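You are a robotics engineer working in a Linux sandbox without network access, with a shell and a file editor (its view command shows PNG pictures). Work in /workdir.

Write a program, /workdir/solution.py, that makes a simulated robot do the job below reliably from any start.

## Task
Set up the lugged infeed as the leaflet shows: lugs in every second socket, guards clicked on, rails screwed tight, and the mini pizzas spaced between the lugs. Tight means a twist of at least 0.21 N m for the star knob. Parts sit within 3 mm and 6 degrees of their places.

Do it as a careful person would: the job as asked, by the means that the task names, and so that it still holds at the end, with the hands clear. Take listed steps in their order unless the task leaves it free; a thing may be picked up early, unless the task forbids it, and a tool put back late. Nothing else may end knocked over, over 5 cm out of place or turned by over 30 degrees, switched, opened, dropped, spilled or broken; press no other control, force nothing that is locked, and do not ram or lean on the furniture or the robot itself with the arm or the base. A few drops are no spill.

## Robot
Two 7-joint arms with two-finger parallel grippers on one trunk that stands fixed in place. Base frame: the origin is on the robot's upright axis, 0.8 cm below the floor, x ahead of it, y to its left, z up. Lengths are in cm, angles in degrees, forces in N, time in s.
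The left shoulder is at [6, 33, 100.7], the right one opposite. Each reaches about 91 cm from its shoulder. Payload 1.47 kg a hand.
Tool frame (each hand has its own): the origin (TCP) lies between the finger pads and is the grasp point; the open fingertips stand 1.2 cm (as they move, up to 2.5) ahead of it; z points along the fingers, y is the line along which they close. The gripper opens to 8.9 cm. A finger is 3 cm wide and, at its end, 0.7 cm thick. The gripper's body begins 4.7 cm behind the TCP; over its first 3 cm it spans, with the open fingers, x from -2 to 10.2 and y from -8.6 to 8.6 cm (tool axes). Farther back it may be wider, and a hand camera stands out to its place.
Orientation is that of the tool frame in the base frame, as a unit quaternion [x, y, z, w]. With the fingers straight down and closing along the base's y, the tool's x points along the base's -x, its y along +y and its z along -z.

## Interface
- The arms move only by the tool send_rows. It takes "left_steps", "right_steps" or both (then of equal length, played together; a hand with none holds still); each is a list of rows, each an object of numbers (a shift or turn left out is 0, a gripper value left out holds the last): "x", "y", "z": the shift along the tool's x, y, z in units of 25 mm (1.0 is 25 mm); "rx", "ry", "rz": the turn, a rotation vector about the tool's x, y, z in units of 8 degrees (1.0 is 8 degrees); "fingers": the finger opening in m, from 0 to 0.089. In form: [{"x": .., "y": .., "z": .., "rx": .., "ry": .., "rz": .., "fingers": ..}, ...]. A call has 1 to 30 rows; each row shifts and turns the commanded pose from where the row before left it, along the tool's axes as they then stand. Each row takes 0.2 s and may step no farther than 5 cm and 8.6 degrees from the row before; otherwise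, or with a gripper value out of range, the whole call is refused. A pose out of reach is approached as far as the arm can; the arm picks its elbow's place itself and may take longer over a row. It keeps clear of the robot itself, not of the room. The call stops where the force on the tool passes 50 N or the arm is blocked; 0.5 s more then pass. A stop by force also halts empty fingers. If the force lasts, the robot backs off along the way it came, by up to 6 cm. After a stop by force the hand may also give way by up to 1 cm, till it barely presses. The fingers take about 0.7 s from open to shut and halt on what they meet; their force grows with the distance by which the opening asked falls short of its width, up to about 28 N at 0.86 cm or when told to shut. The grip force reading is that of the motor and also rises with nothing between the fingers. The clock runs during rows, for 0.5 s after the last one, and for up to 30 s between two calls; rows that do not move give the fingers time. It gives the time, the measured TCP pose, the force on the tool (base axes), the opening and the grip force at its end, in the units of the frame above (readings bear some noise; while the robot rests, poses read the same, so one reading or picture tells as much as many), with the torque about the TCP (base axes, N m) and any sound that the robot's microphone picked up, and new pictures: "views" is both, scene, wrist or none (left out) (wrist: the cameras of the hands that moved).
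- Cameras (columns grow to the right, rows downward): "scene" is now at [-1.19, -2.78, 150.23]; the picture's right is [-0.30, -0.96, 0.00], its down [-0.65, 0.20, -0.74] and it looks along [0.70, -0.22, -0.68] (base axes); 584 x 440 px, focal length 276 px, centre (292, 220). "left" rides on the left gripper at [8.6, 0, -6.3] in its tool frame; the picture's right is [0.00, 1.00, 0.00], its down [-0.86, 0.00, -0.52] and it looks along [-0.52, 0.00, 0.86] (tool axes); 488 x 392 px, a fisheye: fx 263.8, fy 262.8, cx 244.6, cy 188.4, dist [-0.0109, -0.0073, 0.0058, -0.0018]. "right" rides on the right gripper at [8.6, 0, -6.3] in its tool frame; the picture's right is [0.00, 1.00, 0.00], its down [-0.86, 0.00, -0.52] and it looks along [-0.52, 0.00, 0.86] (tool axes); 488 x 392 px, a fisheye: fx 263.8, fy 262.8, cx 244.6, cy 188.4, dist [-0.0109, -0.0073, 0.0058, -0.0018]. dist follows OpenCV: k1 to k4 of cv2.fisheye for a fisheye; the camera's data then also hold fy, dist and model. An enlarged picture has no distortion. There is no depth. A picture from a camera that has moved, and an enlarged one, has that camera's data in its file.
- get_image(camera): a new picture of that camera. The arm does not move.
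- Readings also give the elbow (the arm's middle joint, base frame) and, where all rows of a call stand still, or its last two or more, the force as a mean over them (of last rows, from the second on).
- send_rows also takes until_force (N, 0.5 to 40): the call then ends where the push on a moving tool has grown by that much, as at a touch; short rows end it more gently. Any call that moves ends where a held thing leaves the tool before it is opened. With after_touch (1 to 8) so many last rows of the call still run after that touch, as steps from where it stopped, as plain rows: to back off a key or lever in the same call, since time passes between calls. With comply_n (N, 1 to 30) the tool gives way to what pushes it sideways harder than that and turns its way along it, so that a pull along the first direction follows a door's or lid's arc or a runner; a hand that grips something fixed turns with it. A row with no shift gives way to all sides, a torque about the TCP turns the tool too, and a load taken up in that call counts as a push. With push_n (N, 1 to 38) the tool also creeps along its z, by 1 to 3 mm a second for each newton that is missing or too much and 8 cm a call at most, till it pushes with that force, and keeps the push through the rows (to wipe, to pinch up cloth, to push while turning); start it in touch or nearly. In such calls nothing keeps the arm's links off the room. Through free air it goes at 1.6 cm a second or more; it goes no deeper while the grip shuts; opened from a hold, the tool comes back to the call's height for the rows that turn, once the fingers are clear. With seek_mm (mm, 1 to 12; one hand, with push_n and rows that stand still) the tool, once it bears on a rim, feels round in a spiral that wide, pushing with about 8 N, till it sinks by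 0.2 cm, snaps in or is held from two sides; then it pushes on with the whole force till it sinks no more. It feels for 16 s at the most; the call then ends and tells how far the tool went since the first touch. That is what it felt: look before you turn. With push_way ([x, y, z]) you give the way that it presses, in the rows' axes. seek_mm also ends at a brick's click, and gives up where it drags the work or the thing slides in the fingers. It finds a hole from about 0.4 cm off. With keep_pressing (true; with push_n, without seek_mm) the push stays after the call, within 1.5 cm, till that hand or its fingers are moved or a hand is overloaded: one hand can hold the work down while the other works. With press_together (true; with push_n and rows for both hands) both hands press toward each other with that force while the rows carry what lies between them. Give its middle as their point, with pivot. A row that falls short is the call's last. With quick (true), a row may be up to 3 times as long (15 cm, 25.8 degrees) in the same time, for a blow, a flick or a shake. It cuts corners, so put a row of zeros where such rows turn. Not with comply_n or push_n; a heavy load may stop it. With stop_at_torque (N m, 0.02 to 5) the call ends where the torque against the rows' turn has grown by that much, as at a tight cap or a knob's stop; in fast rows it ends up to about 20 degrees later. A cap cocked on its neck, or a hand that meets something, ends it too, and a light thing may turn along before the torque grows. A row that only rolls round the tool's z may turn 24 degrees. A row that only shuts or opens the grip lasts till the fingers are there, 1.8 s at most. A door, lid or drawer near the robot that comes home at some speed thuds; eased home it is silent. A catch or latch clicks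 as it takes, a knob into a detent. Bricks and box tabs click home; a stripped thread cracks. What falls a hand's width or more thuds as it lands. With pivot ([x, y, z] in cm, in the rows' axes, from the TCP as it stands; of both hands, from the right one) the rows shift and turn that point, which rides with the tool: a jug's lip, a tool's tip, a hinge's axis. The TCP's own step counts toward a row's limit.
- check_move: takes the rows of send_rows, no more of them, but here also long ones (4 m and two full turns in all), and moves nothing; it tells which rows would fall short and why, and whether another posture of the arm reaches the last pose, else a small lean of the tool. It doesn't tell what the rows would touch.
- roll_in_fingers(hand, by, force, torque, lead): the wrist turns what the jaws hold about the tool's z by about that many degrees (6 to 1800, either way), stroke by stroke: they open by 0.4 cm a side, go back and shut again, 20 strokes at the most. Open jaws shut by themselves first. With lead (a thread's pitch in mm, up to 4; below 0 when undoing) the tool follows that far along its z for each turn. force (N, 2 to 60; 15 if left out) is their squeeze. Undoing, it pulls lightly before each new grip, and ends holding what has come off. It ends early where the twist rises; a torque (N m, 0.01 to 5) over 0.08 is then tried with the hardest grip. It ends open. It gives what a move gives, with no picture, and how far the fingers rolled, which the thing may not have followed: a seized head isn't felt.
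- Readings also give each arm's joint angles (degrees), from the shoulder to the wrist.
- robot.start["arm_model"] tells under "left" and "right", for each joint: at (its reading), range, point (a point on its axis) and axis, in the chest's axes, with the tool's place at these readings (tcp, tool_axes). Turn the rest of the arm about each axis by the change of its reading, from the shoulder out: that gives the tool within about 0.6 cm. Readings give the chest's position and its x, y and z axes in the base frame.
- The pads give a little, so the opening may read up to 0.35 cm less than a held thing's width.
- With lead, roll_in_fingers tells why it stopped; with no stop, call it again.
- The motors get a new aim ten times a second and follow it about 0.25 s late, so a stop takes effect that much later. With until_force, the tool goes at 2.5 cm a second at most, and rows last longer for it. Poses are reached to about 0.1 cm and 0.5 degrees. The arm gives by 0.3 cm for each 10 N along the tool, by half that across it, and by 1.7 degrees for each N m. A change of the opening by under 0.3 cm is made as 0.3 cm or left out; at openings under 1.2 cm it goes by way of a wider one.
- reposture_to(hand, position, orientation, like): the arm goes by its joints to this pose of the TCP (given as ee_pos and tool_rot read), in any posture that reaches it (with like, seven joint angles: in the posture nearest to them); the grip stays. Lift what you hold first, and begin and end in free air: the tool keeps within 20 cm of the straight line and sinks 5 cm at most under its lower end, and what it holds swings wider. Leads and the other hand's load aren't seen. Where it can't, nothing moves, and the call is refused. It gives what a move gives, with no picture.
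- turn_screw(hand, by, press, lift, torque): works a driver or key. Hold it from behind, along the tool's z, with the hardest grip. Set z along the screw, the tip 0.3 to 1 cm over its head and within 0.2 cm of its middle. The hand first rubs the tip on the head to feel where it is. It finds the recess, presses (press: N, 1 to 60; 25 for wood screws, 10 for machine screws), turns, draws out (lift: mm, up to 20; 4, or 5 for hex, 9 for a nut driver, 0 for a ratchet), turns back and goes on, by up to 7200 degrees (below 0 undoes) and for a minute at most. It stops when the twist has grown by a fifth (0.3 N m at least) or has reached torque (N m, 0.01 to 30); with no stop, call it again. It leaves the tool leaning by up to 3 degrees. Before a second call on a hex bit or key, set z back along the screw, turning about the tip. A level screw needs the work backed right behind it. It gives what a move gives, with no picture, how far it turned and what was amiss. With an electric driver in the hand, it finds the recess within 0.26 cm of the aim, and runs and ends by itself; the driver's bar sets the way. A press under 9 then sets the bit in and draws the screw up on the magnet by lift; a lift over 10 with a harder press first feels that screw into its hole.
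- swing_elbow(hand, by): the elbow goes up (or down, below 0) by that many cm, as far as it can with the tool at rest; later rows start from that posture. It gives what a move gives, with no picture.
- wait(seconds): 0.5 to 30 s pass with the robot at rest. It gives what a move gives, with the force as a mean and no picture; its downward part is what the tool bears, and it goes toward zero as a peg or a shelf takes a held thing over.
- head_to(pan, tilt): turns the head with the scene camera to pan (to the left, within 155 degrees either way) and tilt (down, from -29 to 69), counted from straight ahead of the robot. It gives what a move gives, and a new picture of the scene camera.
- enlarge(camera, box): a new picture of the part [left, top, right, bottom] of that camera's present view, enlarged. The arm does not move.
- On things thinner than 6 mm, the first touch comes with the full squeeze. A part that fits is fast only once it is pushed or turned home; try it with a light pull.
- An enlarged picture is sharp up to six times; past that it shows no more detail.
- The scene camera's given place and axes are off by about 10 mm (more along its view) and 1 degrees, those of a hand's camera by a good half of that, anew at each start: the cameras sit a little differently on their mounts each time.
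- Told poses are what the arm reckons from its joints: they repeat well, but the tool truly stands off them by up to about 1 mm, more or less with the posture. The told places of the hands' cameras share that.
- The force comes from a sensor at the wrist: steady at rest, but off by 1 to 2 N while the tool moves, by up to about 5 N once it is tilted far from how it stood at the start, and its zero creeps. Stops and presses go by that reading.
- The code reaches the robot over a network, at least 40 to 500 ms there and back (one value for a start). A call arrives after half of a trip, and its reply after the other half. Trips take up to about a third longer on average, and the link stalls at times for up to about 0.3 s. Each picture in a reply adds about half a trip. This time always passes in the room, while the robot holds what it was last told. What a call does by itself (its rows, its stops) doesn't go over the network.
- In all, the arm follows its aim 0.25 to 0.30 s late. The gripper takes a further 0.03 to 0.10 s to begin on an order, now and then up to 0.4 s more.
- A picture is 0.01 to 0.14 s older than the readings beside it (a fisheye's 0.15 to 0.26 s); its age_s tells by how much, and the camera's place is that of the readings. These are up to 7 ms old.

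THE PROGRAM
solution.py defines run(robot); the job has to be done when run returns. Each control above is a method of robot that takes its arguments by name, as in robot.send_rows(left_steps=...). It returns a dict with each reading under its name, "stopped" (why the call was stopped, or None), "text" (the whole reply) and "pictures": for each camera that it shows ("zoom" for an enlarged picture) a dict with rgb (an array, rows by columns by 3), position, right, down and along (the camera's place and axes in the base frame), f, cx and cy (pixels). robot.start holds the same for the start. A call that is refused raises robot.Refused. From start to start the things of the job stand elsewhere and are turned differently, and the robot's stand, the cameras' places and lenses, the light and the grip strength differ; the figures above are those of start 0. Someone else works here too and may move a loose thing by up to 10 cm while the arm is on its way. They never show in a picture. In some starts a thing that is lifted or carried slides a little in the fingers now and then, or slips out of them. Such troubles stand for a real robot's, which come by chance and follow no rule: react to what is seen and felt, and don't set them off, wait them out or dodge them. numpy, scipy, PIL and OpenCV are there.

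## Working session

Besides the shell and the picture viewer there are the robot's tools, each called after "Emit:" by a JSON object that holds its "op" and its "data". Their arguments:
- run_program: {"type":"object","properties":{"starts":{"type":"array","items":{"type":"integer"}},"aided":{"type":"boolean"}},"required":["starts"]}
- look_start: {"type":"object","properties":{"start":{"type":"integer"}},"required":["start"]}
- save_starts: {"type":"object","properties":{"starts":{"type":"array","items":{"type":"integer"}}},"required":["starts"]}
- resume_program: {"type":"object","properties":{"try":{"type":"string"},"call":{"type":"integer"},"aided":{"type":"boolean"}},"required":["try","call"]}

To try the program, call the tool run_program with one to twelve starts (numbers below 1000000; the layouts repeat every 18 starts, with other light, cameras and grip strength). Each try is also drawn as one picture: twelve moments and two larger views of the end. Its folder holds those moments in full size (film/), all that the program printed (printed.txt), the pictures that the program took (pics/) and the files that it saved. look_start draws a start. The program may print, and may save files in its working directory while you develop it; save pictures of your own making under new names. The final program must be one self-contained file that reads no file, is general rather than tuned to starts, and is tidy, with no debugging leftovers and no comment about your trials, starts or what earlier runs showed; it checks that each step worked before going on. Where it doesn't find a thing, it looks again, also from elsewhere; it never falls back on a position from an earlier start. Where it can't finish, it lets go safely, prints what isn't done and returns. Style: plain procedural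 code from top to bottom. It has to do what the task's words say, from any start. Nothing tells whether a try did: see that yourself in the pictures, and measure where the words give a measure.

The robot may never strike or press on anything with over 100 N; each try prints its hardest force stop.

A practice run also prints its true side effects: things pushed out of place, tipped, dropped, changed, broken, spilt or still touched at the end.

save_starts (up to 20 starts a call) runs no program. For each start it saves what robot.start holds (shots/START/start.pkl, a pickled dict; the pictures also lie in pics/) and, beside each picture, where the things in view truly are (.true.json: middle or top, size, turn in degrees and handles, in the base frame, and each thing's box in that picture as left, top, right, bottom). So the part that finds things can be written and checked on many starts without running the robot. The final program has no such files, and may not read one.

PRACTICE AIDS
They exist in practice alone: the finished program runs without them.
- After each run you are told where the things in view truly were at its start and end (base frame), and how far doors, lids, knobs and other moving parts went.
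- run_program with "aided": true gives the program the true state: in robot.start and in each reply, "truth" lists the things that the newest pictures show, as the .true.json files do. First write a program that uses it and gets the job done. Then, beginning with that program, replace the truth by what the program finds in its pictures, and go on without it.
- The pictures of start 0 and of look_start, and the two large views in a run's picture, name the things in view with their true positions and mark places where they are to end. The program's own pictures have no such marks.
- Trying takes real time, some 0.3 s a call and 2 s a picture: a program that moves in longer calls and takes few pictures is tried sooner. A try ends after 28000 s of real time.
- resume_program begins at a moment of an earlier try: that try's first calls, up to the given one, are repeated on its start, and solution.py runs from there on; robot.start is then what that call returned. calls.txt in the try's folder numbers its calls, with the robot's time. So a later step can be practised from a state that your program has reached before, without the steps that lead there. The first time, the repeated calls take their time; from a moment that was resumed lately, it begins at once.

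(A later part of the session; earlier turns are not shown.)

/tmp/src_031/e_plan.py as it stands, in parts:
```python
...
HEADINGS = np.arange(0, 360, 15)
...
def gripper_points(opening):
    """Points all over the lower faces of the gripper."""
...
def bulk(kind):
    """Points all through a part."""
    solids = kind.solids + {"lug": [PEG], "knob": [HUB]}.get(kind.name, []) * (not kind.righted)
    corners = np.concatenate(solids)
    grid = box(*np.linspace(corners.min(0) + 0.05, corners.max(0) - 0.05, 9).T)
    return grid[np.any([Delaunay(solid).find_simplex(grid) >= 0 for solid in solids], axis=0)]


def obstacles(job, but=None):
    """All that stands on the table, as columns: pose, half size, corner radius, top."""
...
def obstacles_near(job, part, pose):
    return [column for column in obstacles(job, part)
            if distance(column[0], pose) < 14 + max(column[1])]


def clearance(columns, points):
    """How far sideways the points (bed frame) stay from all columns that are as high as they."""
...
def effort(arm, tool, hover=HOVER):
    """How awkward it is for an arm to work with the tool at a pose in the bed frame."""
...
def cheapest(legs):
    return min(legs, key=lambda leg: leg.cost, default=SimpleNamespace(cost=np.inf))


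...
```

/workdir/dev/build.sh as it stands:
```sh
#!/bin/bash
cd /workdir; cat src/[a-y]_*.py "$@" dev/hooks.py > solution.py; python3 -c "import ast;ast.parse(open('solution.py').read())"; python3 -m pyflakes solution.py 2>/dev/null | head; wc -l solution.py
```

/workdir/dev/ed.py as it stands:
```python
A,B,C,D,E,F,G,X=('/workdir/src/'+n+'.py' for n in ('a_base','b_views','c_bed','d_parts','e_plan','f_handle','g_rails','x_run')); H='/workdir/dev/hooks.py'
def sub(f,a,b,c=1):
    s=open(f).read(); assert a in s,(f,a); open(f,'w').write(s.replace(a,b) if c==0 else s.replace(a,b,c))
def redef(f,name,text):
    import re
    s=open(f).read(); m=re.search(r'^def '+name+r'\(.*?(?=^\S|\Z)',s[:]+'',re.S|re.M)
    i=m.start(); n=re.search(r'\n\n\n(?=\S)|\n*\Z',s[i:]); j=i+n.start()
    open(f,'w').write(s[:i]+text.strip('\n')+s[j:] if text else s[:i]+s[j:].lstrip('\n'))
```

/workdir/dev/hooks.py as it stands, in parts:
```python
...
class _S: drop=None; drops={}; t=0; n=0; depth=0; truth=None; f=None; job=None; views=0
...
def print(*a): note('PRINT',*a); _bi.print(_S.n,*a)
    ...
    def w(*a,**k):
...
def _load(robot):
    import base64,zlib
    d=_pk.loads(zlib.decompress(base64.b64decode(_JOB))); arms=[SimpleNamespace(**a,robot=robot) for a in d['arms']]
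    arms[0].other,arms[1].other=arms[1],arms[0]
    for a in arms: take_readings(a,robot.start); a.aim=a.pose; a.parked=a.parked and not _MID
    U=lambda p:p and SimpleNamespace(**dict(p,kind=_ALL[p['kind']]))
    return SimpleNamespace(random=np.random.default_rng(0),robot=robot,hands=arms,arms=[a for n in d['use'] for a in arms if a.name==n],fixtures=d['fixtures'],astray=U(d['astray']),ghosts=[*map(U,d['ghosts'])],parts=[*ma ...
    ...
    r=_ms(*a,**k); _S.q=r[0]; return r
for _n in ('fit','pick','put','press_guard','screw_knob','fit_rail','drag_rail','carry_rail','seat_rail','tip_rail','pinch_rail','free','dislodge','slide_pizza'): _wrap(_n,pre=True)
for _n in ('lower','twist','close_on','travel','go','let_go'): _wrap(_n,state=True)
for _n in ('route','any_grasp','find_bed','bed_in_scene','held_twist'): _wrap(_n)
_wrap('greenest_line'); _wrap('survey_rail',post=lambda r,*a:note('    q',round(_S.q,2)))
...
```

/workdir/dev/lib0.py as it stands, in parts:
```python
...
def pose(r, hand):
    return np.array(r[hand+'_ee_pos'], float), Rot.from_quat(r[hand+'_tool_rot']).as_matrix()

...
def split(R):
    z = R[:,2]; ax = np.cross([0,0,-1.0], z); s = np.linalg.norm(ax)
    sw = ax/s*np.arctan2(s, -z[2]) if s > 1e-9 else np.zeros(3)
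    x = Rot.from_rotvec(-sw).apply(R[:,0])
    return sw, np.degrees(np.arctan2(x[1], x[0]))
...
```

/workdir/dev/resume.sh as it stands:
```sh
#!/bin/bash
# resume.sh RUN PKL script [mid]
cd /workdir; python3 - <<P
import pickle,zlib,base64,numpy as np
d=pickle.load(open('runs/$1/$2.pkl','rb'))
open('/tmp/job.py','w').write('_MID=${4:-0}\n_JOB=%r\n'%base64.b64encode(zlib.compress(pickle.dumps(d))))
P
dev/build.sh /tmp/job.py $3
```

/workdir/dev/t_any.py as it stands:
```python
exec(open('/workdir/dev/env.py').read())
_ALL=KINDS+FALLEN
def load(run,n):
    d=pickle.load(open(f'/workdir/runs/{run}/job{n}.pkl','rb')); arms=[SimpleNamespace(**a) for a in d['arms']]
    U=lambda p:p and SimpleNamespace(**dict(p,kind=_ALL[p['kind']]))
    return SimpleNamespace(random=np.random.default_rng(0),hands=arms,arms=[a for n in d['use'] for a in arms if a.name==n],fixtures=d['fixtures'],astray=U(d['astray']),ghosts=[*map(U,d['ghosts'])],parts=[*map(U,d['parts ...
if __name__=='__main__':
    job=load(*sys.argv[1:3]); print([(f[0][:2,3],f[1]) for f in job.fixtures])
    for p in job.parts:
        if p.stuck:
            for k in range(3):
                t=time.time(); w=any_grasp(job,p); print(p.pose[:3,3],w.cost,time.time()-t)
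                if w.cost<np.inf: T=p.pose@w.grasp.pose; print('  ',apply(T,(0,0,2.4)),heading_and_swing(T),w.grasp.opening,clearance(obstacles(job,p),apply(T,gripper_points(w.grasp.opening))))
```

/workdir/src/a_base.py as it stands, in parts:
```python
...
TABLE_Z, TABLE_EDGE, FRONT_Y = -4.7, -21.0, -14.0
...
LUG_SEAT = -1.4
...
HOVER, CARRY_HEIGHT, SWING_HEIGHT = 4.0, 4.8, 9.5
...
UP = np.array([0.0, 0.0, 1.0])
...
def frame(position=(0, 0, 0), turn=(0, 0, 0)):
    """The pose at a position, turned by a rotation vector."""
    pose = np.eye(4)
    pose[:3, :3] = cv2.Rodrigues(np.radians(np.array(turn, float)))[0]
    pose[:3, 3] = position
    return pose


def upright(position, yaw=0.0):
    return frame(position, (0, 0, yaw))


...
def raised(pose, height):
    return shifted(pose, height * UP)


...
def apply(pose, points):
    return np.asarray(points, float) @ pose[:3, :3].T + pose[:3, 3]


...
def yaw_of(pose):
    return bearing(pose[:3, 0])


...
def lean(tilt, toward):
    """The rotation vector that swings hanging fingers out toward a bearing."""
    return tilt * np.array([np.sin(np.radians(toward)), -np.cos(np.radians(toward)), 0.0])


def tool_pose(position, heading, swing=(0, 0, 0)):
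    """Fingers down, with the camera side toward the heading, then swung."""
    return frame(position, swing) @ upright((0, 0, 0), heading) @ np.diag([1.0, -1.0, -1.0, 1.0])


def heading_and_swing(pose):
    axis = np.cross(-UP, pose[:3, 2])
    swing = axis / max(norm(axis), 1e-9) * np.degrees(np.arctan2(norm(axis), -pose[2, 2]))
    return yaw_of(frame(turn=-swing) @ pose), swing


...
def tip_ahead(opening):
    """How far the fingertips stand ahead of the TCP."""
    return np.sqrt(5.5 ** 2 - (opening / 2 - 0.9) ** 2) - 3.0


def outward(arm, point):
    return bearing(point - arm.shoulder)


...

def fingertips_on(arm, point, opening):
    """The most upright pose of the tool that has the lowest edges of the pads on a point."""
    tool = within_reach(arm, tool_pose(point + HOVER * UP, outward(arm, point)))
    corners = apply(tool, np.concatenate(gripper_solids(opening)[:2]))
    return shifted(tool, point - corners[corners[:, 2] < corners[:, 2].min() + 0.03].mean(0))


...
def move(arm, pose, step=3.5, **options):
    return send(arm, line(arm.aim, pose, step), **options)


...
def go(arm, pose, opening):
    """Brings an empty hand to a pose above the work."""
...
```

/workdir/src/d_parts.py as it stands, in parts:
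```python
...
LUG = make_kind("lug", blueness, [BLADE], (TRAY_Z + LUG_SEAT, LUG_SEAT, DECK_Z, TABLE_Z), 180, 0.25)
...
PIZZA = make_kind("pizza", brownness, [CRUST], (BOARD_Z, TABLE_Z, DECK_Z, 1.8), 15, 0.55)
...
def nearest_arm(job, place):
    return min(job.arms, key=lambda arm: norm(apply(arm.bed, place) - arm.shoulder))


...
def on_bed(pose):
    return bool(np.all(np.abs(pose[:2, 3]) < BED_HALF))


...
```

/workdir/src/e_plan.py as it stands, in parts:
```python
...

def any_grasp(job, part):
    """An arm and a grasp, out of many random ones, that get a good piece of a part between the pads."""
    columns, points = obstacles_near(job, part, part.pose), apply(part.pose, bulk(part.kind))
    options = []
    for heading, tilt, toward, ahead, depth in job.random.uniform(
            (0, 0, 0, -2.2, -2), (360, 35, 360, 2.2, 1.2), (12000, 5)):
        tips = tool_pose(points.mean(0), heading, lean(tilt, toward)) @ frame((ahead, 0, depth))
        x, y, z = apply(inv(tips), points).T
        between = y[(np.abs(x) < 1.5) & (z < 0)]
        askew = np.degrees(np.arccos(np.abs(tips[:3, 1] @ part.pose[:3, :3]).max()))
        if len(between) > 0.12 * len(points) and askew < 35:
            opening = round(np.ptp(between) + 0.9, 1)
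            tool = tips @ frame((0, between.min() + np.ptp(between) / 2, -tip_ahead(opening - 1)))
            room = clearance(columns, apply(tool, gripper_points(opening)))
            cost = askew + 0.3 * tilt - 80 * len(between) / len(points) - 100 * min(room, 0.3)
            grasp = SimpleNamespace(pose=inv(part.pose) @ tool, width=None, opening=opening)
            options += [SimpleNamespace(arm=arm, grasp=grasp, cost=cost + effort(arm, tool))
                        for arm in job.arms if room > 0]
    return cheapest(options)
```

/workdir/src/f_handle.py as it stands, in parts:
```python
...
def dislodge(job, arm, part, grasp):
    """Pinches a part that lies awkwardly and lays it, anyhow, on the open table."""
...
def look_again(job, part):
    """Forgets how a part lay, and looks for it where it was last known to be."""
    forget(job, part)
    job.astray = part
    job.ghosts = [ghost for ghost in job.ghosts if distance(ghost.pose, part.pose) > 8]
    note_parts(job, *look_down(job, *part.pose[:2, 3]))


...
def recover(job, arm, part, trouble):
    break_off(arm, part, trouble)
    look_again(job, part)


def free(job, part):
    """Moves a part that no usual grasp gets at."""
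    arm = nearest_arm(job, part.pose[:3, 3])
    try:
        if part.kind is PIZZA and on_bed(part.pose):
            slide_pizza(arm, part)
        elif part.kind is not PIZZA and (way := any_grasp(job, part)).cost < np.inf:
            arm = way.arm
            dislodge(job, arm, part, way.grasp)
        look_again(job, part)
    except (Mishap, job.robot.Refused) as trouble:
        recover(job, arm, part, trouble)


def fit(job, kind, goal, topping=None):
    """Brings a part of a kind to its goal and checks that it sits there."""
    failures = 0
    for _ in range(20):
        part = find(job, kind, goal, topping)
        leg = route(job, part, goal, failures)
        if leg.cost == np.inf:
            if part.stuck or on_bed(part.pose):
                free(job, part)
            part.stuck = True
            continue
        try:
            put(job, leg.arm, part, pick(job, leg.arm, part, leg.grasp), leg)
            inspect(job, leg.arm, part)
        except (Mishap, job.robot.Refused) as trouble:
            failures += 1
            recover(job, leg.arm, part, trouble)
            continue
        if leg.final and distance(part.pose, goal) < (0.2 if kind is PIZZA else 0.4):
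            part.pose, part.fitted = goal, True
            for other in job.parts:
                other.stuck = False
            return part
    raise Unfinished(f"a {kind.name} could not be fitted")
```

```bash
cd /workdir && cp -r src /tmp/src_034 && cat > /tmp/e.py <<'P'
exec(open('/workdir/dev/ed.py').read())
redef(E,'any_grasp','''
def any_grasp(job, part):
    """An arm and a grasp, out of many random ones, with which both pads get a good piece of a part."""
    columns, points = obstacles_near(job, part, part.pose), apply(part.pose, bulk(part.kind))
    options = []
    for heading, tilt, toward, ahead, depth in job.random.uniform(
            (0, 0, 0, -2.2, -2), (360, 35, 360, 2.2, 1.2), (30000, 5)):
        tips = tool_pose(points.mean(0), heading, lean(tilt, toward)) @ frame((ahead, 0, depth))
        x, y, z = apply(inv(tips), points).T
        grazed, between = (y[(np.abs(x) < 1.5 + margin) & (z < margin)] for margin in (0.2, -0.35))
        askew = np.degrees(np.arccos(np.abs(tips[:3, 1] @ part.pose[:3, :3]).max()))
        if len(between) > 0.06 * len(points) and np.ptp(grazed) < np.ptp(between) + 0.6 and askew < 35:
            opening = round(np.ptp(grazed) + 0.8, 1)
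            tool = tips @ frame((0, grazed.min() + np.ptp(grazed) / 2, -tip_ahead(opening - 1)))
            room = clearance(columns, apply(tool, gripper_points(opening)) - 0.1 * UP)
            cost = askew + 0.3 * tilt - 80 * len(between) / len(points) - 100 * min(room, 0.3)
            grasp = SimpleNamespace(pose=inv(part.pose) @ tool, width=None, opening=opening)
            options += [SimpleNamespace(arm=arm, grasp=grasp, cost=cost + effort(arm, tool))
                        for arm in job.arms if room > 0]
    return cheapest(options)


def way_out(job, part):
    """The shift that takes a part farthest into the open without running it into anything."""
    columns, points = obstacles_near(job, part, part.pose), apply(part.pose, bulk(part.kind))
    core, best, most = 0.6 * points + 0.4 * points.mean(0), np.zeros(3), 0
    for toward in HEADINGS:
        for length in np.arange(0.5, 10, 0.5):
            shift = apply(upright((0, 0, 0), toward), (length, 0, 0))
            room = min(clearance(columns, core + shift), (core + shift)[:, 1].min() - TABLE_EDGE - 2, 3.5)
            if room <= 0:
                break
            if room - 0.1 * length > most:
                best, most = shift, room - 0.1 * length
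    return best
''')
sub(A,'''def fingertips_on(arm, point, opening):''','''def fingertips_on(arm, point, opening, spin=0):''')
sub(A,'''tool_pose(point + HOVER * UP, outward(arm, point)))''','''tool_pose(point + HOVER * UP, outward(arm, point) + spin))''')
redef(F,'slide_pizza','''
def slide(job, arm, part, shift):
    """Draws a part along, with the shut fingertips lightly on its top."""
    def fingertips(spin):
        return [fingertips_on(arm, apply(arm.bed, place), 0, spin) for place in (top, top + shift)]

    def room(spin):
        return min(0.6, *(clearance(columns, apply(inv(arm.bed) @ tool, gripper_points(0)))
                          for tool in fingertips(spin)))

    columns, points = obstacles_near(job, part, part.pose), apply(part.pose, bulk(part.kind))
    top = np.r_[points.mean(0)[:2], points[:, 2].max()]
    start, end = fingertips(max(sorted(range(-90, 90, 15), key=abs), key=room))
    go(arm, raised(start, HOVER), 0)
    move(arm, raised(start, -0.6), 0.1, until_force=2)
    move(arm, raised(end, arm.aim[2, 3] - end[2, 3]), 0.15, push_n=2.5, until_force=4)
    move(arm, raised(arm.aim, HOVER), 1)
''')
redef(F,'free','''
def free(job, part, attempt):
    """Moves a part that no usual grasp gets at; on the table, pinching and sliding take turns."""
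    arm = nearest_arm(job, part.pose[:3, 3])
    try:
        if part.kind is PIZZA:
            if on_bed(part.pose):
                x, y = part.pose[:2, 3]
                slide(job, arm, part, (np.clip(round(x, -1), -20, 20) - x, -y, 0))
        elif (way := any_grasp(job, part)).cost < np.inf and (attempt % 2 or not on_table(part)):
            arm = way.arm
            dislodge(job, arm, part, way.grasp)
        elif on_table(part):
            slide(job, arm, part, way_out(job, part))
        look_again(job, part)
    except (Mishap, job.robot.Refused) as trouble:
        recover(job, arm, part, trouble)
''')
sub(F,'''    arm = nearest_arm(job, part.pose[:3, 3])
    try:
        if part.kind is PIZZA:''','''    arm = nearest_arm(job, part.pose[:3, 3])
    on_table = apply(part.pose, bulk(part.kind))[:, 2].min() < TABLE_Z + 0.5
    try:
        if part.kind is PIZZA:''')
sub(F,'on_table(part)','on_table',0)
sub(F,'''    failures = 0
    for _ in range(20):''','''    failures = freed = 0
    for _ in range(20):''')
sub(F,'''                free(job, part)
''','''                freed += 1
                free(job, part, freed)
''')
P
python3 /tmp/e.py; grep -n "slide_pizza" dev/*.py src/*.py; for n in 263 286 309 332; do python3 - <<P
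import sys; sys.argv=['x']
exec(open('/workdir/dev/t_any.py').read().split("if __name__")[0])
job=load('034_start66',$n)
for p in job.parts:
    if p.kind.righted:
        print(p.pose[:3,3],yaw_of(p.pose),'way',way_out(job,p))
        for k in range(2):
            t=time.time(); w=any_grasp(job,p); print(w.cost,time.time()-t)
            if w.cost<np.inf: T=p.pose@w.grasp.pose; print('  ',apply(T,(0,0,2.4)),heading_and_swing(T),w.grasp.opening,clearance(obstacles(job,p),apply(T,gripper_points(w.grasp.opening))))
print([(f[0][:2,3],f[1]) for f in job.fixtures])
P
done; cat dev/hooks.py; ls dev /tmp/*.py
```

```text
dev/hooks.py:86:for _n in ('fit','pick','put','press_guard','screw_knob','fit_rail','drag_rail','carry_rail','seat_rail','tip_rail','pinch_rail','free','dislodge','slide_pizza'): _wrap(_n,pre=True)
[ 45.76 -13.69  -3.9 ] 1.2336174715349831e-14 way [0.5 0.  0. ]
-56.421016388951905 3.1847193241119385
   [ 44.76 -13.31  -3.73] (np.float64(91.59691376565053), array([-0.25, -0.34,  0.  ])) 5.3 2.380251256126358
-50.33893840554068 3.151823043823242
   [ 44.75 -12.9   -3.74] (np.float64(91.78572866400204), array([-0.29, -0.21,  0.  ])) 5.3 2.3850981135486506
[38.02 -5.37 -3.9 ] 1.2634351716737036e-14 way [0.5 0.  0. ]
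-45.665217840353925 4.220226764678955
   [37.07 -5.69 -3.65] (np.float64(94.78282940943393), array([-0.45,  0.65,  0.  ])) 5.4 1.8667401582108099
-48.42788748779347 4.251722574234009
   [37.   -5.28 -3.59] (np.float64(90.1766321511111), array([ 1.34,  0.88, -0.  ])) 5.3 1.9696732007927267
[ 37.71 -13.38  -3.9 ] 1.2634351716737036e-14 way [0.75 1.3  0.  ]
-46.4763149531569 3.5700478553771973
   [ 36.72 -13.42  -3.59] (np.float64(91.99351647986857), array([-2.65,  0.07,  0.  ])) 5.3 0.5393983059413654
-47.31410549111019 3.7786455154418945
   [ 36.82 -12.83  -3.73] (np.float64(83.33702679153826), array([-1.47,  0.92,  0.  ])) 5.5 0.39822347194348673
[46.35  2.42 -3.9 ] 1.2634351716737036e-14 way [0.5 0.  0. ]
-44.98181093398133 3.138139009475708
   [45.34  2.82 -3.65] (np.float64(-88.72639692773176), array([-0.4 , -0.38,  0.  ])) 5.3 2.3639601252363254
-47.42577888084906 3.495504140853882
   [45.36  2.36 -3.62] (np.float64(92.60598366548128), array([ 0.33,  1.17, -0.  ])) 5.4 2.300252287841481
[38.32  2.69 -3.9 ] 1.2634351716737036e-14 way [0.5 0.  0. ]
-45.599152477183694 4.28515362739563
   [37.31  2.74 -3.58] (np.float64(89.10022805738191), array([-1.59,  2.24,  0.  ])) 5.3 2.2910934027873253
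-40.373384070177494 3.9427552223205566
   [37.33  2.75 -3.6 ] (np.float64(-87.82880362066227), array([-3.45, -0.25,  0.  ])) 5.3 2.2009730829289396
[-33.23   6.64  -4.7 ] 79.79852485103234 way [-1.75  3.03  0.  ]
-28.475168403919167 3.785325527191162
   [-33.65   6.29  -2.56] (np.float64(171.43385736470591), array([-7.01, -1.69,  0.  ])) 4.2 0.6430652718466638
-27.639949333922594 3.7357141971588135
   [-33.15   6.21  -2.51] (np.float64(-4.225256783293344), array([-4.75, -0.27,  0.  ])) 4.2 0.3062146496604752
[(array([42.04, -5.46]), array([ 8.06, 11.77])), (array([-39.49,  -3.96]), array([5.08, 7.07]))]
[ 45.76 -13.69  -3.9 ] 1.2336174715349831e-14 way [0.5 0.  0. ]
-56.421016388951905 3.2047369480133057
   [ 44.76 -13.31  -3.73] (np.float64(91.59691376565053), array([-0.25, -0.34,  0.  ])) 5.3 2.380251256126358
-50.33893840554068 3.176154136657715
   [ 44.75 -12.9   -3.74] (np.float64(91.78572866400204), array([-0.29, -0.21,  0.  ])) 5.3 2.3850981135486506
[38.02 -5.37 -3.9 ] 1.2634351716737036e-14 way [0.5 0.  0. ]
-45.665217840353925 4.4438371658325195
   [37.07 -5.69 -3.65] (np.float64(94.78282940943393), array([-0.45,  0.65,  0.  ])) 5.4 1.8667401582108099
-48.42788748779347 4.431732654571533
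   [37.   -5.28 -3.59] (np.float64(90.1766321511111), array([ 1.34,  0.88, -0.  ])) 5.3 1.9696732007927267
[ 37.71 -13.38  -3.9 ] 1.2634351716737036e-14 way [0.75 1.3  0.  ]
-46.4763149531569 3.9614102840423584
   [ 36.72 -13.42  -3.59] (np.float64(91.99351647986857), array([-2.65,  0.07,  0.  ])) 5.3 0.5393983059413654
-47.31410549111019 4.091166257858276
   [ 36.82 -12.83  -3.73] (np.float64(83.33702679153826), array([-1.47,  0.92,  0.  ])) 5.5 0.39822347194348673
[46.35  2.42 -3.9 ] 1.2634351716737036e-14 way [0.5 0.  0. ]
-44.98181093398133 3.367859125137329
   [45.34  2.82 -3.65] (np.float64(-88.72639692773176), array([-0.4 , -0.38,  0.  ])) 5.3 2.3639601252363254
-47.42577888084906 3.447068452835083
   [45.36  2.36 -3.62] (np.float64(92.60598366548128), array([ 0.33,  1.17, -0.  ])) 5.4 2.300252287841481
[38.32  2.69 -3.9 ] 1.2634351716737036e-14 way [0.5 0.  0. ]
-45.599152477183694 4.567643642425537
   [37.31  2.74 -3.58] (np.float64(89.10022805738191), array([-1.59,  2.24,  0.  ])) 5.3 2.2910934027873253
-40.373384070177494 4.587684869766235
   [37.33  2.75 -3.6 ] (np.float64(-87.82880362066227), array([-3.45, -0.25,  0.  ])) 5.3 2.2009730829289396
[-33.25   5.27  -4.7 ] 87.353208517306 way [-2.25  3.9   0.  ]
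-36.045140030166856 4.2802734375
   [-32.78   4.26  -3.68] (np.float64(1.2504984927548706), array([-10.99, -11.39,   0.  ])) 5.5 0.12801342263258597
-29.015859165697655 3.9222257137298584
   [-33.1    5.1   -2.26] (np.float64(-0.3722887560926838), array([ 0.76,  2.44, -0.  ])) 3.6 0.27789972403179064
[(array([42.04, -5.46]), array([ 8.06, 11.77])), (array([-39.49,  -3.96]), array([5.08, 7.07]))]
[ 45.76 -13.69  -3.9 ] 1.2336174715349831e-14 way [0.5 0.  0. ]
-56.421016388951905 3.584315061569214
   [ 44.76 -13.31  -3.73] (np.float64(91.59691376565053), array([-0.25, -0.34,  0.  ])) 5.3 2.380251256126358
-50.33893840554068 3.4213268756866455
   [ 44.75 -12.9   -3.74] (np.float64(91.78572866400204), array([-0.29, -0.21,  0.  ])) 5.3 2.3850981135486506
[38.02 -5.37 -3.9 ] 1.2634351716737036e-14 way [0.5 0.  0. ]
-45.665217840353925 4.859330177307129
   [37.07 -5.69 -3.65] (np.float64(94.78282940943393), array([-0.45,  0.65,  0.  ])) 5.4 1.8667401582108099
-48.42788748779347 4.789598226547241
   [37.   -5.28 -3.59] (np.float64(90.1766321511111), array([ 1.34,  0.88, -0.  ])) 5.3 1.9696732007927267
[ 37.71 -13.38  -3.9 ] 1.2634351716737036e-14 way [0.75 1.3  0.  ]
-46.4763149531569 4.089810848236084
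   [ 36.72 -13.42  -3.59] (np.float64(91.99351647986857), array([-2.65,  0.07,  0.  ])) 5.3 0.5393983059413654
-47.31410549111019 4.278456211090088
   [ 36.82 -12.83  -3.73] (np.float64(83.33702679153826), array([-1.47,  0.92,  0.  ])) 5.5 0.39822347194348673
[46.35  2.42 -3.9 ] 1.2634351716737036e-14 way [0.5 0.  0. ]
-44.98181093398133 3.5714516639709473
   [45.34  2.82 -3.65] (np.float64(-88.72639692773176), array([-0.4 , -0.38,  0.  ])) 5.3 2.3639601252363254
-47.42577888084906 3.5774476528167725
   [45.36  2.36 -3.62] (np.float64(92.60598366548128), array([ 0.33,  1.17, -0.  ])) 5.4 2.300252287841481
[38.32  2.69 -3.9 ] 1.2634351716737036e-14 way [0.5 0.  0. ]
-45.599152477183694 4.448943376541138
   [37.31  2.74 -3.58] (np.float64(89.10022805738191), array([-1.59,  2.24,  0.  ])) 5.3 2.2910934027873253
-40.373384070177494 4.513227224349976
   [37.33  2.75 -3.6 ] (np.float64(-87.82880362066227), array([-3.45, -0.25,  0.  ])) 5.3 2.2009730829289396
[-33.31   4.58  -4.7 ] 82.26064725079983 way [-2.5   4.33  0.  ]
-38.32920361221749 4.312812089920044
   [-32.97   3.67  -4.13] (np.float64(5.0338727036433095), array([ 2.43, -4.97,  0.  ])) 5.4 0.009614736439162996
-27.541683979736796 4.411206007003784
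   [-32.71   3.58  -3.39] (np.float64(-179.8197840883849), array([-2.69, -3.61,  0.  ])) 5.4 0.09261999228631268
[(array([42.04, -5.46]), array([ 8.06, 11.77])), (array([-39.49,  -3.96]), array([5.08, 7.07]))]
[ 45.76 -13.69  -3.9 ] 1.2336174715349831e-14 way [0.5 0.  0. ]
-56.421016388951905 3.4929983615875244
   [ 44.76 -13.31  -3.73] (np.float64(91.59691376565053), array([-0.25, -0.34,  0.  ])) 5.3 2.380251256126358
-50.33893840554068 3.4498097896575928
   [ 44.75 -12.9   -3.74] (np.float64(91.78572866400204), array([-0.29, -0.21,  0.  ])) 5.3 2.3850981135486506
[38.02 -5.37 -3.9 ] 1.2634351716737036e-14 way [0.5 0.  0. ]
-45.665217840353925 4.62932276725769
   [37.07 -5.69 -3.65] (np.float64(94.78282940943393), array([-0.45,  0.65,  0.  ])) 5.4 1.8667401582108099
-48.42788748779347 4.58074951171875
   [37.   -5.28 -3.59] (np.float64(90.1766321511111), array([ 1.34,  0.88, -0.  ])) 5.3 1.9696732007927267
[ 37.71 -13.38  -3.9 ] 1.2634351716737036e-14 way [0.75 1.3  0.  ]
-46.4763149531569 3.9138407707214355
   [ 36.72 -13.42  -3.59] (np.float64(91.99351647986857), array([-2.65,  0.07,  0.  ])) 5.3 0.5393983059413654
-47.31410549111019 3.9760947227478027
   [ 36.82 -12.83  -3.73] (np.float64(83.33702679153826), array([-1.47,  0.92,  0.  ])) 5.5 0.39822347194348673
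[46.35  2.42 -3.9 ] 1.2634351716737036e-14 way [0.5 0.  0. ]
-44.98181093398133 3.3225321769714355
   [45.34  2.82 -3.65] (np.float64(-88.72639692773176), array([-0.4 , -0.38,  0.  ])) 5.3 2.3639601252363254
-47.42577888084906 3.9579527378082275
   [45.36  2.36 -3.62] (np.float64(92.60598366548128), array([ 0.33,  1.17, -0.  ])) 5.4 2.300252287841481
[38.32  2.69 -3.9 ] 1.2634351716737036e-14 way [0.5 0.  0. ]
-45.599152477183694 4.368106842041016
   [37.31  2.74 -3.58] (np.float64(89.10022805738191), array([-1.59,  2.24,  0.  ])) 5.3 2.2910934027873253
-40.373384070177494 4.658681154251099
   [37.33  2.75 -3.6 ] (np.float64(-87.82880362066227), array([-3.45, -0.25,  0.  ])) 5.3 2.2009730829289396
[-32.96   4.68  -4.7 ] 81.61898677268279 way [-2.5   4.33  0.  ]
-27.95174191603134 4.105919122695923
   [-33.74   4.58  -2.18] (np.float64(-5.170765740627574), array([ 0.45,  4.25, -0.  ])) 3.6 0.5872511001405485
-30.936444740475267 4.358275890350342
   [-32.9    3.69  -3.69] (np.float64(-178.63126931829947), array([-1.02, -0.48,  0.  ])) 5.4 0.0658738599150741
[(array([42.04, -5.46]), array([ 8.06, 11.77])), (array([-39.49,  -3.96]), array([5.08, 7.07]))]


# ==== DEV HOOKS
import pickle as _pk, time as _tm, traceback as _tb, builtins as _bi
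np.set_printoptions(suppress=True,precision=2,linewidth=220)
class _S: drop=None; drops={}; t=0; n=0; depth=0; truth=None; f=None; job=None; views=0
def note(*a):
    if _S.f is None: _S.f=open('log.txt','w')
    _bi.print(f'{_S.n:4d} {_S.t:6.0f} '+' '*_S.depth,*a,file=_S.f,flush=True)
def print(*a): note('PRINT',*a); _bi.print(_S.n,*a)
def _p(P): return f'({P[0,3]:.2f},{P[1,3]:.2f},{P[2,3]:.2f} y{yaw_of(P):.1f} t{tilt_of(P):.1f})'
def _f(x):
    if isinstance(x,np.ndarray): return _p(x) if x.shape==(4,4) else (str(x) if x.size<8 else 'arr')
    if isinstance(x,SimpleNamespace):
        if hasattr(x,'name'): return x.name+''.join(f'#{i}' for i,k in enumerate(FALLEN) if k is x)
        if hasattr(x,'kind'): return _f(x.kind)+_p(x.pose)+(f'?{x.quality:.2f}' if getattr(x,'doubtful',0) else '')
        if hasattr(x,'grasp'): return f'leg[{x.arm.name} c{x.cost:.0f} {_f(x.grasp)} end{_p(x.end)} {x.final} {getattr(x,"stroke","")}]' if hasattr(x,'end') else f'any[{x.arm.name} c{x.cost:.0f} {_f(x.grasp)} w{x.grasp.opening}]'
        if hasattr(x,'pinch'): return f'rleg[{x.arm.name} x{x.pinch.middle[0]:.1f} c{x.pinch.cost:.0f} r{x.pinch.roll} end{_p(x.end)}]'
        if hasattr(x,'width'): return f'grasp{_p(x.pose)}'
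        return '.'
    if isinstance(x,(float,np.floating)): return f'{x:.2f}'
    if isinstance(x,tuple): return '('+','.join(map(_f,x))+')'
    if isinstance(x,list): return f'list{len(x)}'
    return str(x)[:40]
def _state(a): return f'at{_p(inv(a.bed)@a.pose)} F{a.force@a.bed[:3,:3]} T{a.torque@a.bed[:3,:3]} w{a.opening} g{a.squeeze} J{np.round(a.joints).astype(int)}'
def _wrap(name,state=False,pre=False,post=None):
    g=globals()
    if name not in g: return
    fn=g[name]
    def w(*a,**k):
        args=' '.join(map(_f,a))+' '+' '.join(f'{q}={_f(v)}' for q,v in k.items())
        if pre: note('>',name,args)
        _S.depth+=1
        try: r=fn(*a,**k)
        finally: _S.depth-=1
        if not pre or r is not None: note(name,'' if pre else args,'->',_f(r),_state(a[0]) if state else '')
        if post: post(r,*a)
        return r
    g[name]=w
class _R:
    def __init__(s,r): s.r=r; s.start=r.start; s.Refused=r.Refused
    def __getattr__(s,n):
        def call(**k):
            _S.n+=1
            cut=None
            if _S.drop and n=='send_rows':
                key=[q for q in k if q.endswith('_steps')][0]; rows=k[key]; cut=int(_S.rng.integers(0,len(rows)))
                k[key]=rows[:cut+2]; rows[cut]['fingers']=min(.089,_S.drop/100+.012); _S.drop=None
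            try: r=getattr(s.r,n)(**k)
            except s.r.Refused as e: note('REFUSED',n,e); raise
            if cut is not None: r=dict(r,stopped=f'stopped in row {cut+1}: FORCED the held thing left the tool')
            _S.t=r.get('time',_S.t); _S.truth=r.get('truth',_S.truth)
            h=[l for l in r['text'].splitlines() if l.startswith('heard')]
            if h: note('HEARD',h)
            if r['stopped'] and 'as much as was asked' not in r['stopped']: note('STOP',r['stopped'][:150])
            return r
        return call
_ALL=KINDS[:2]+[RAIL]+KINDS[2:]+FALLEN
def _pp(p): return p and dict(vars(p),kind=[k is p.kind for k in _ALL].index(True))
def _save(job,name):
    arms=[dict({k:v for k,v in vars(a).items() if k not in('robot','other')},lens=dict(a.lens,rgb=np.zeros(a.lens['rgb'].shape[:2]+(0,)))) for a in job.hands]
    _pk.dump(dict(arms=arms,use=[a.name for a in job.arms],fixtures=job.fixtures,parts=[*map(_pp,job.parts)],ghosts=[*map(_pp,job.ghosts)],astray=_pp(job.astray)),open(name,'wb'))
def _load(robot):
    import base64,zlib
    d=_pk.loads(zlib.decompress(base64.b64decode(_JOB))); arms=[SimpleNamespace(**a,robot=robot) for a in d['arms']]
    arms[0].other,arms[1].other=arms[1],arms[0]
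    for a in arms: take_readings(a,robot.start); a.aim=a.pose; a.parked=a.parked and not _MID
    U=lambda p:p and SimpleNamespace(**dict(p,kind=_ALL[p['kind']]))
    return SimpleNamespace(random=np.random.default_rng(0),robot=robot,hands=arms,arms=[a for n in d['use'] for a in arms if a.name==n],fixtures=d['fixtures'],astray=U(d['astray']),ghosts=[*map(U,d['ghosts'])],parts=[*map(U,d['parts'])])
_find=find
def find(job,*a):
    _S.job=job; _save(job,f'job{_S.n}.pkl'); return _find(job,*a)
def _view(v,arm,pic):
    _pk.dump(dict(n=_S.n,hand=arm.name,mount=arm.mount,gain=arm.gain,bed=arm.bed,camera=arm.camera,opening=arm.opening,truth=_S.truth,pic=dict(pic,rgb=cv2.imencode('.png',pic['rgb'])[1])),open('views.pkl','ab'))
def _truth(r,arm,part,*a):
    note('    now',_f(part))
    T=[t for t in _S.truth or [] if part.kind.name in t['name']]
    if T:
        t=min(T,key=lambda t:norm(t['centre']-(arm.bed@part.pose)[:3,3])); note('    true',apply(inv(arm.bed),t['centre']),round(t['yaw']-yaw_of(arm.bed),1),t['tilt'])
_hv=hand_view
def hand_view(arm,pic):
    v=_hv(arm,pic); _view(v,arm,pic); return v
_ms=measure
def measure(*a,**k):
    r=_ms(*a,**k); _S.q=r[0]; return r
for _n in ('fit','pick','put','press_guard','screw_knob','fit_rail','drag_rail','carry_rail','seat_rail','tip_rail','pinch_rail','free','dislodge','slide_pizza'): _wrap(_n,pre=True)
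for _n in ('lower','twist','close_on','travel','go','let_go'): _wrap(_n,state=True)
for _n in ('route','any_grasp','find_bed','bed_in_scene','held_twist'): _wrap(_n)
_wrap('greenest_line'); _wrap('survey_rail',post=lambda r,*a:note('    q',round(_S.q,2)))
_lr=locate_rail
def locate_rail(job,rail):
    _S.job=job; _S.kind='rail'; _save(job,f'job{_S.n}.pkl'); _lr(job,rail); note('locate_rail',rail.lie); _truth(0,job.arms[0],rail)
_wrap('inspect',post=lambda r,j,*a:(note('    q',round(_S.q,2)),_truth(r,*a)))
_wrap('feel_deck',pre=True); _wrap('look_down'); _wrap('best_posture'); _wrap('examine',post=lambda r,j,p,*_:_truth(r,j.arms[0],p)); _wrap('start_thread',pre=True)
_wrap('adjust',post=lambda r,a,S,*_:note('    ',[len(s[1]) for s in S],a.mount[:3,3],turn_of(a.mount),_p(a.bed),round(yaw_of(a.bed),2)))
_wrap('note_parts',post=lambda r,job,*a:note('    parts',*[_f(p) for p in job.parts if not p.fitted]))
_carry=carry
def carry(job,arm,part,held,tool):
    _carry(job,arm,part,held,tool); note('carried',_p(inv(arm.bed)@arm.pose@held))
    if _S.truth and part.kind.righted is None and globals().get('_INHAND'):
        look_closely(arm,apply(arm.pose@held,box(3,3,(0,4))))
        T=[t for t in _S.truth if part.kind.name in t['name'] and norm(t['centre']-arm.pose[:3,3])<6]
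        if T: note('INHAND',apply(inv(arm.pose),T[0]['centre'])-apply(held,(0,0,bounds(part.kind)[1][2]/2)),T[0]['tilt'])
_tr=follow
def follow(arm,*a):
    if arm.width and _S.drops.get(_S.kind,0)>0 and _S.rng.random()<_S.p:
        _S.drops[_S.kind]-=1; _S.drop=max(arm.width,5.4*(_S.kind=='pizza'))
    return _tr(arm,*a)
_find2=find
def find(job,kind,*a): _S.kind=kind.name; return _find2(job,kind,*a)
_run=run
def run(robot):
    _S.rng=np.random.default_rng(int(robot.start['pictures']['left']['rgb'].sum()) if robot.start.get('pictures',{}).get('left') else 1); _S.drops=dict(globals().get('_DROPS',{})); _S.p=globals().get('_P',.4); _S.kind=None
    try: _run(_R(robot))
    except Exception: note(_tb.format_exc()); raise
    note('END cpu',round(_tm.process_time()))
    if 'truth' in robot.start and _S.job:
        T=robot.get_image(camera='scene')['truth']; b=_S.job.arms[0].bed
        P={round(l[0]/5)*5:t['centre'] for t in T for l in [apply(inv(b),t['centre'])] if 'lug' in t['name'] and abs(l[1])<.5 and abs(l[2]-.9)<.4 and abs(l[0])<26}
        if len(P)>2:
            u=np.array(list(P)); A=np.linalg.lstsq(np.c_[np.ones(len(u)),u],np.array(list(P.values())),rcond=None)[0]; b=upright(A[0]-.89*UP,bearing(A[1]))
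        G={'lug':[(x,0,.89) for x in SOCKET_XS[::2]],'guard':[(x,0,1.3) for x in (-28.9,28.9)],'rail':[(0,y,1.05) for y in (-5.6,5.6)],'knob':box(15,6.55,(2.07,)),'pizza':[(x,0,1.15) for x in SOCKET_XS[1::2]]}
        note('END verdict',*[f"{k}x{len(E)} {max(E)[0]:.2f}/{max(e[1] for e in E)}" for k,g in G.items() for E in [[(norm(np.subtract(g,apply(inv(b),t['centre'])),axis=1).min(),t['tilt']) for t in T if k in t['name'] and 'board' not in t['name'] and 'tray' not in t['name']]] if E])
/tmp/e.py
/tmp/job.py
/tmp/r.py
/tmp/t.py
/tmp/x.py

dev:
L
RL
S
ba0.npy
ba0.py
ba1.npy
ba1.py
build.sh
cal.pkl
dr.py
drops.py
drops_r.py
e1.py
e10.py
e2.py
e3.py
e4.py
e5.py
e6.py
e7.py
e8.py
e9.py
ed.py
env.py
hooks.py
layouts.py
lib0.py
meas.py
mont.py
o.png
o1.png
o2.png
r_near.py
r_rails.py
resume.sh
show.py
summ.py
surveys.txt
t_any.py
t_cal.py
t_holes.py
t_hover.py
t_insp.py
t_k.py
t_k2.py
t_k3.py
t_k4.py
t_k5.py
t_parts.py
t_plan.py
t_post.py
t_prof.py
t_r2.py
t_rail.py
t_rl.py
t_s.py
t_scene.py
t_scene2.py
t_shape.py
t_sock.py
t_sock2.py
t_sock3.py
t_v.py
t_vv.py
util.py
```

```bash
cd /workdir && sed -i 's/^_ALL=KINDS+FALLEN/_ALL=KINDS[:2]+[RAIL]+KINDS[2:]+FALLEN/' dev/t_any.py && sed -i "s/'slide_pizza'/'slide'/" dev/hooks.py && for n in 263 286 309 332; do python3 - <<P
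import sys; sys.argv=['x']
exec(open('/workdir/dev/t_any.py').read().split("if __name__")[0])
job=load('034_start66',$n)
for p in job.parts:
    if p.kind.righted:
        print(p.pose[:3,3],yaw_of(p.pose),'way',way_out(job,p))
        for k in range(2):
            t=time.time(); w=any_grasp(job,p); print(w.cost,time.time()-t)
            if w.cost<np.inf: T=p.pose@w.grasp.pose; print('  ',apply(T,(0,0,2.4)),heading_and_swing(T),w.grasp.opening,clearance(obstacles(job,p),apply(T,gripper_points(w.grasp.opening))))
P
done; cat /tmp/r.py; cat dev/r_near.py
```

```text
[-33.23   6.64  -4.7 ] 79.79852485103234 way [-2.47  2.47  0.  ]
-4.340811437786215 3.6572062969207764
   [-34.7    7.34  -4.34] (np.float64(144.17073069362613), array([ 3.4 ,  1.03, -0.  ])) 4.2 0.25867029915319784
-12.054572396591334 3.866337537765503
   [-35.02   7.15  -4.18] (np.float64(-27.242666829081656), array([-2.06,  6.7 ,  0.  ])) 3.9 0.45897737356750756
[-33.25   5.27  -4.7 ] 87.353208517306 way [-2.25  3.9   0.  ]
inf 3.6072795391082764
-14.19795408169117 3.846665382385254
   [-32.64   4.3   -4.48] (np.float64(-178.77431304335065), array([ 0.38, -6.99,  0.  ])) 5.4 0.002644237543609762
[-33.31   4.58  -4.7 ] 82.26064725079983 way [-2.5   4.33  0.  ]
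inf 3.8610498905181885
inf 3.7556374073028564
[-32.96   4.68  -4.7 ] 81.61898677268279 way [-2.5   4.33  0.  ]
inf 3.86726450920105
inf 3.699430465698242
_RAILS=[(0,3.75,1),(7,-5.4,0)]

def run(robot):
    job=_load(robot); job.astray=None
    job.parts=[p for p in job.parts if p.kind is not RAIL]
    rails=[SimpleNamespace(kind=RAIL,pose=upright((x,y,DECK_Z if f else TABLE_Z),180*f),doubtful=False,fitted=bool(f),placed=bool(f),lie='upright' if f else None) for x,y,f in _RAILS]
    job.parts+=rails; far,near=rails
    for rail, y, yaw in ((far, RAIL_Y, 180), (near, -RAIL_Y, 0), (far, RAIL_Y, 180)):
        fit_rail(job, rail, upright((0, y, DECK_Z), yaw))

def run(robot):
    job=_load(robot)
    fit_rail(job, upright((0, -RAIL_Y, DECK_Z)), -1)
```

```bash
cd /workdir && cat > /tmp/r.py <<'P'

def run(robot):
    job=_load(robot)
    fit(job, LUG, upright((-25, 0, LUG_SEAT)))
P
dev/resume.sh 034_start66 job332 /tmp/r.py
```

```text
2039 solution.py
```

Emit:
{"op": "resume_program", "data": {"try": "034_start66", "call": 332, "aided": true}}

```text
start 66: the program ran to its end; ended at 925 s after 155 calls; force stops 0; side effects: none; picture: runs/035_start66/film.png
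truly, at the start (base frame, cm): pusher lug middle [57.1, 30.2, 77.0], turned -89.0 degrees; pusher lug middle [57.1, 25.2, 77.0], turned -89.0 degrees; pusher lug middle [61.6, 30.3, 77.0], turned -89.0 degrees; pusher lug middle [61.6, 25.3, 77.0], turned -89.0 degrees; pusher lug middle [66.1, 30.4, 77.0], turned -89.0 degrees; pusher lug middle [66.1, 25.4, 77.0], turned -89.0 degrees; guide rail middle [82.1, 10.4, 74.8], turned -97.0 degrees; guide rail middle [82.2, -37.3, 74.8], turned -80.0 degrees; pepperoni mini pizza middle [53.4, -49.6, 75.7], turned -91.0 degrees; spinach mini pizza middle [69.2, -58.0, 75.7], turned -41.0 degrees; pepperoni mini pizza middle [53.2, -57.6, 75.7], turned 9.0 degrees; spinach mini pizza middle [61.4, -49.8, 75.7], turned 59.0 degrees; pepperoni mini pizza middle [69.4, -50.0, 75.7], turned 109.0 degrees; sprocket guard middle [53.8, 4.6, 75.1], turned -68.0 degrees; sprocket guard middle [54.3, -27.9, 75.1], turned -88.0 degrees; star knob middle [50.8, 24.9, 75.4], turned 6.0 degrees
truly, at the end (base frame, cm): pusher lug middle [66.0, 3.3, 79.7], turned -89.0 degrees; pusher lug middle [66.3, -16.6, 79.7], turned -89.0 degrees; pusher lug middle [65.8, 13.4, 79.7], turned -89.0 degrees; pusher lug middle [66.4, -26.7, 79.7], turned -89.0 degrees; pusher lug middle [66.1, -6.6, 79.7], turned -89.0 degrees; pusher lug middle [66.5, -36.6, 79.7], turned -89.0 degrees; guide rail middle [82.1, 10.4, 74.8], turned -97.0 degrees; guide rail middle [82.2, -37.3, 74.8], turned -80.0 degrees; pepperoni mini pizza middle [53.4, -49.6, 75.7], turned -91.0 degrees; spinach mini pizza middle [69.2, -58.0, 75.7], turned -41.0 degrees; pepperoni mini pizza middle [53.2, -57.6, 75.7], turned 9.0 degrees; spinach mini pizza middle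 [61.4, -49.8, 75.7], turned 59.0 degrees; pepperoni mini pizza middle [69.4, -50.0, 75.7], turned 109.0 degrees; sprocket guard middle [53.8, 4.6, 75.1], turned -68.0 degrees; sprocket guard middle [54.3, -27.9, 75.1], turned -88.0 degrees; star knob middle [50.8, 24.9, 75.4], turned 6.0 degrees
81 Trying again, since the part is not in the fingers.
```

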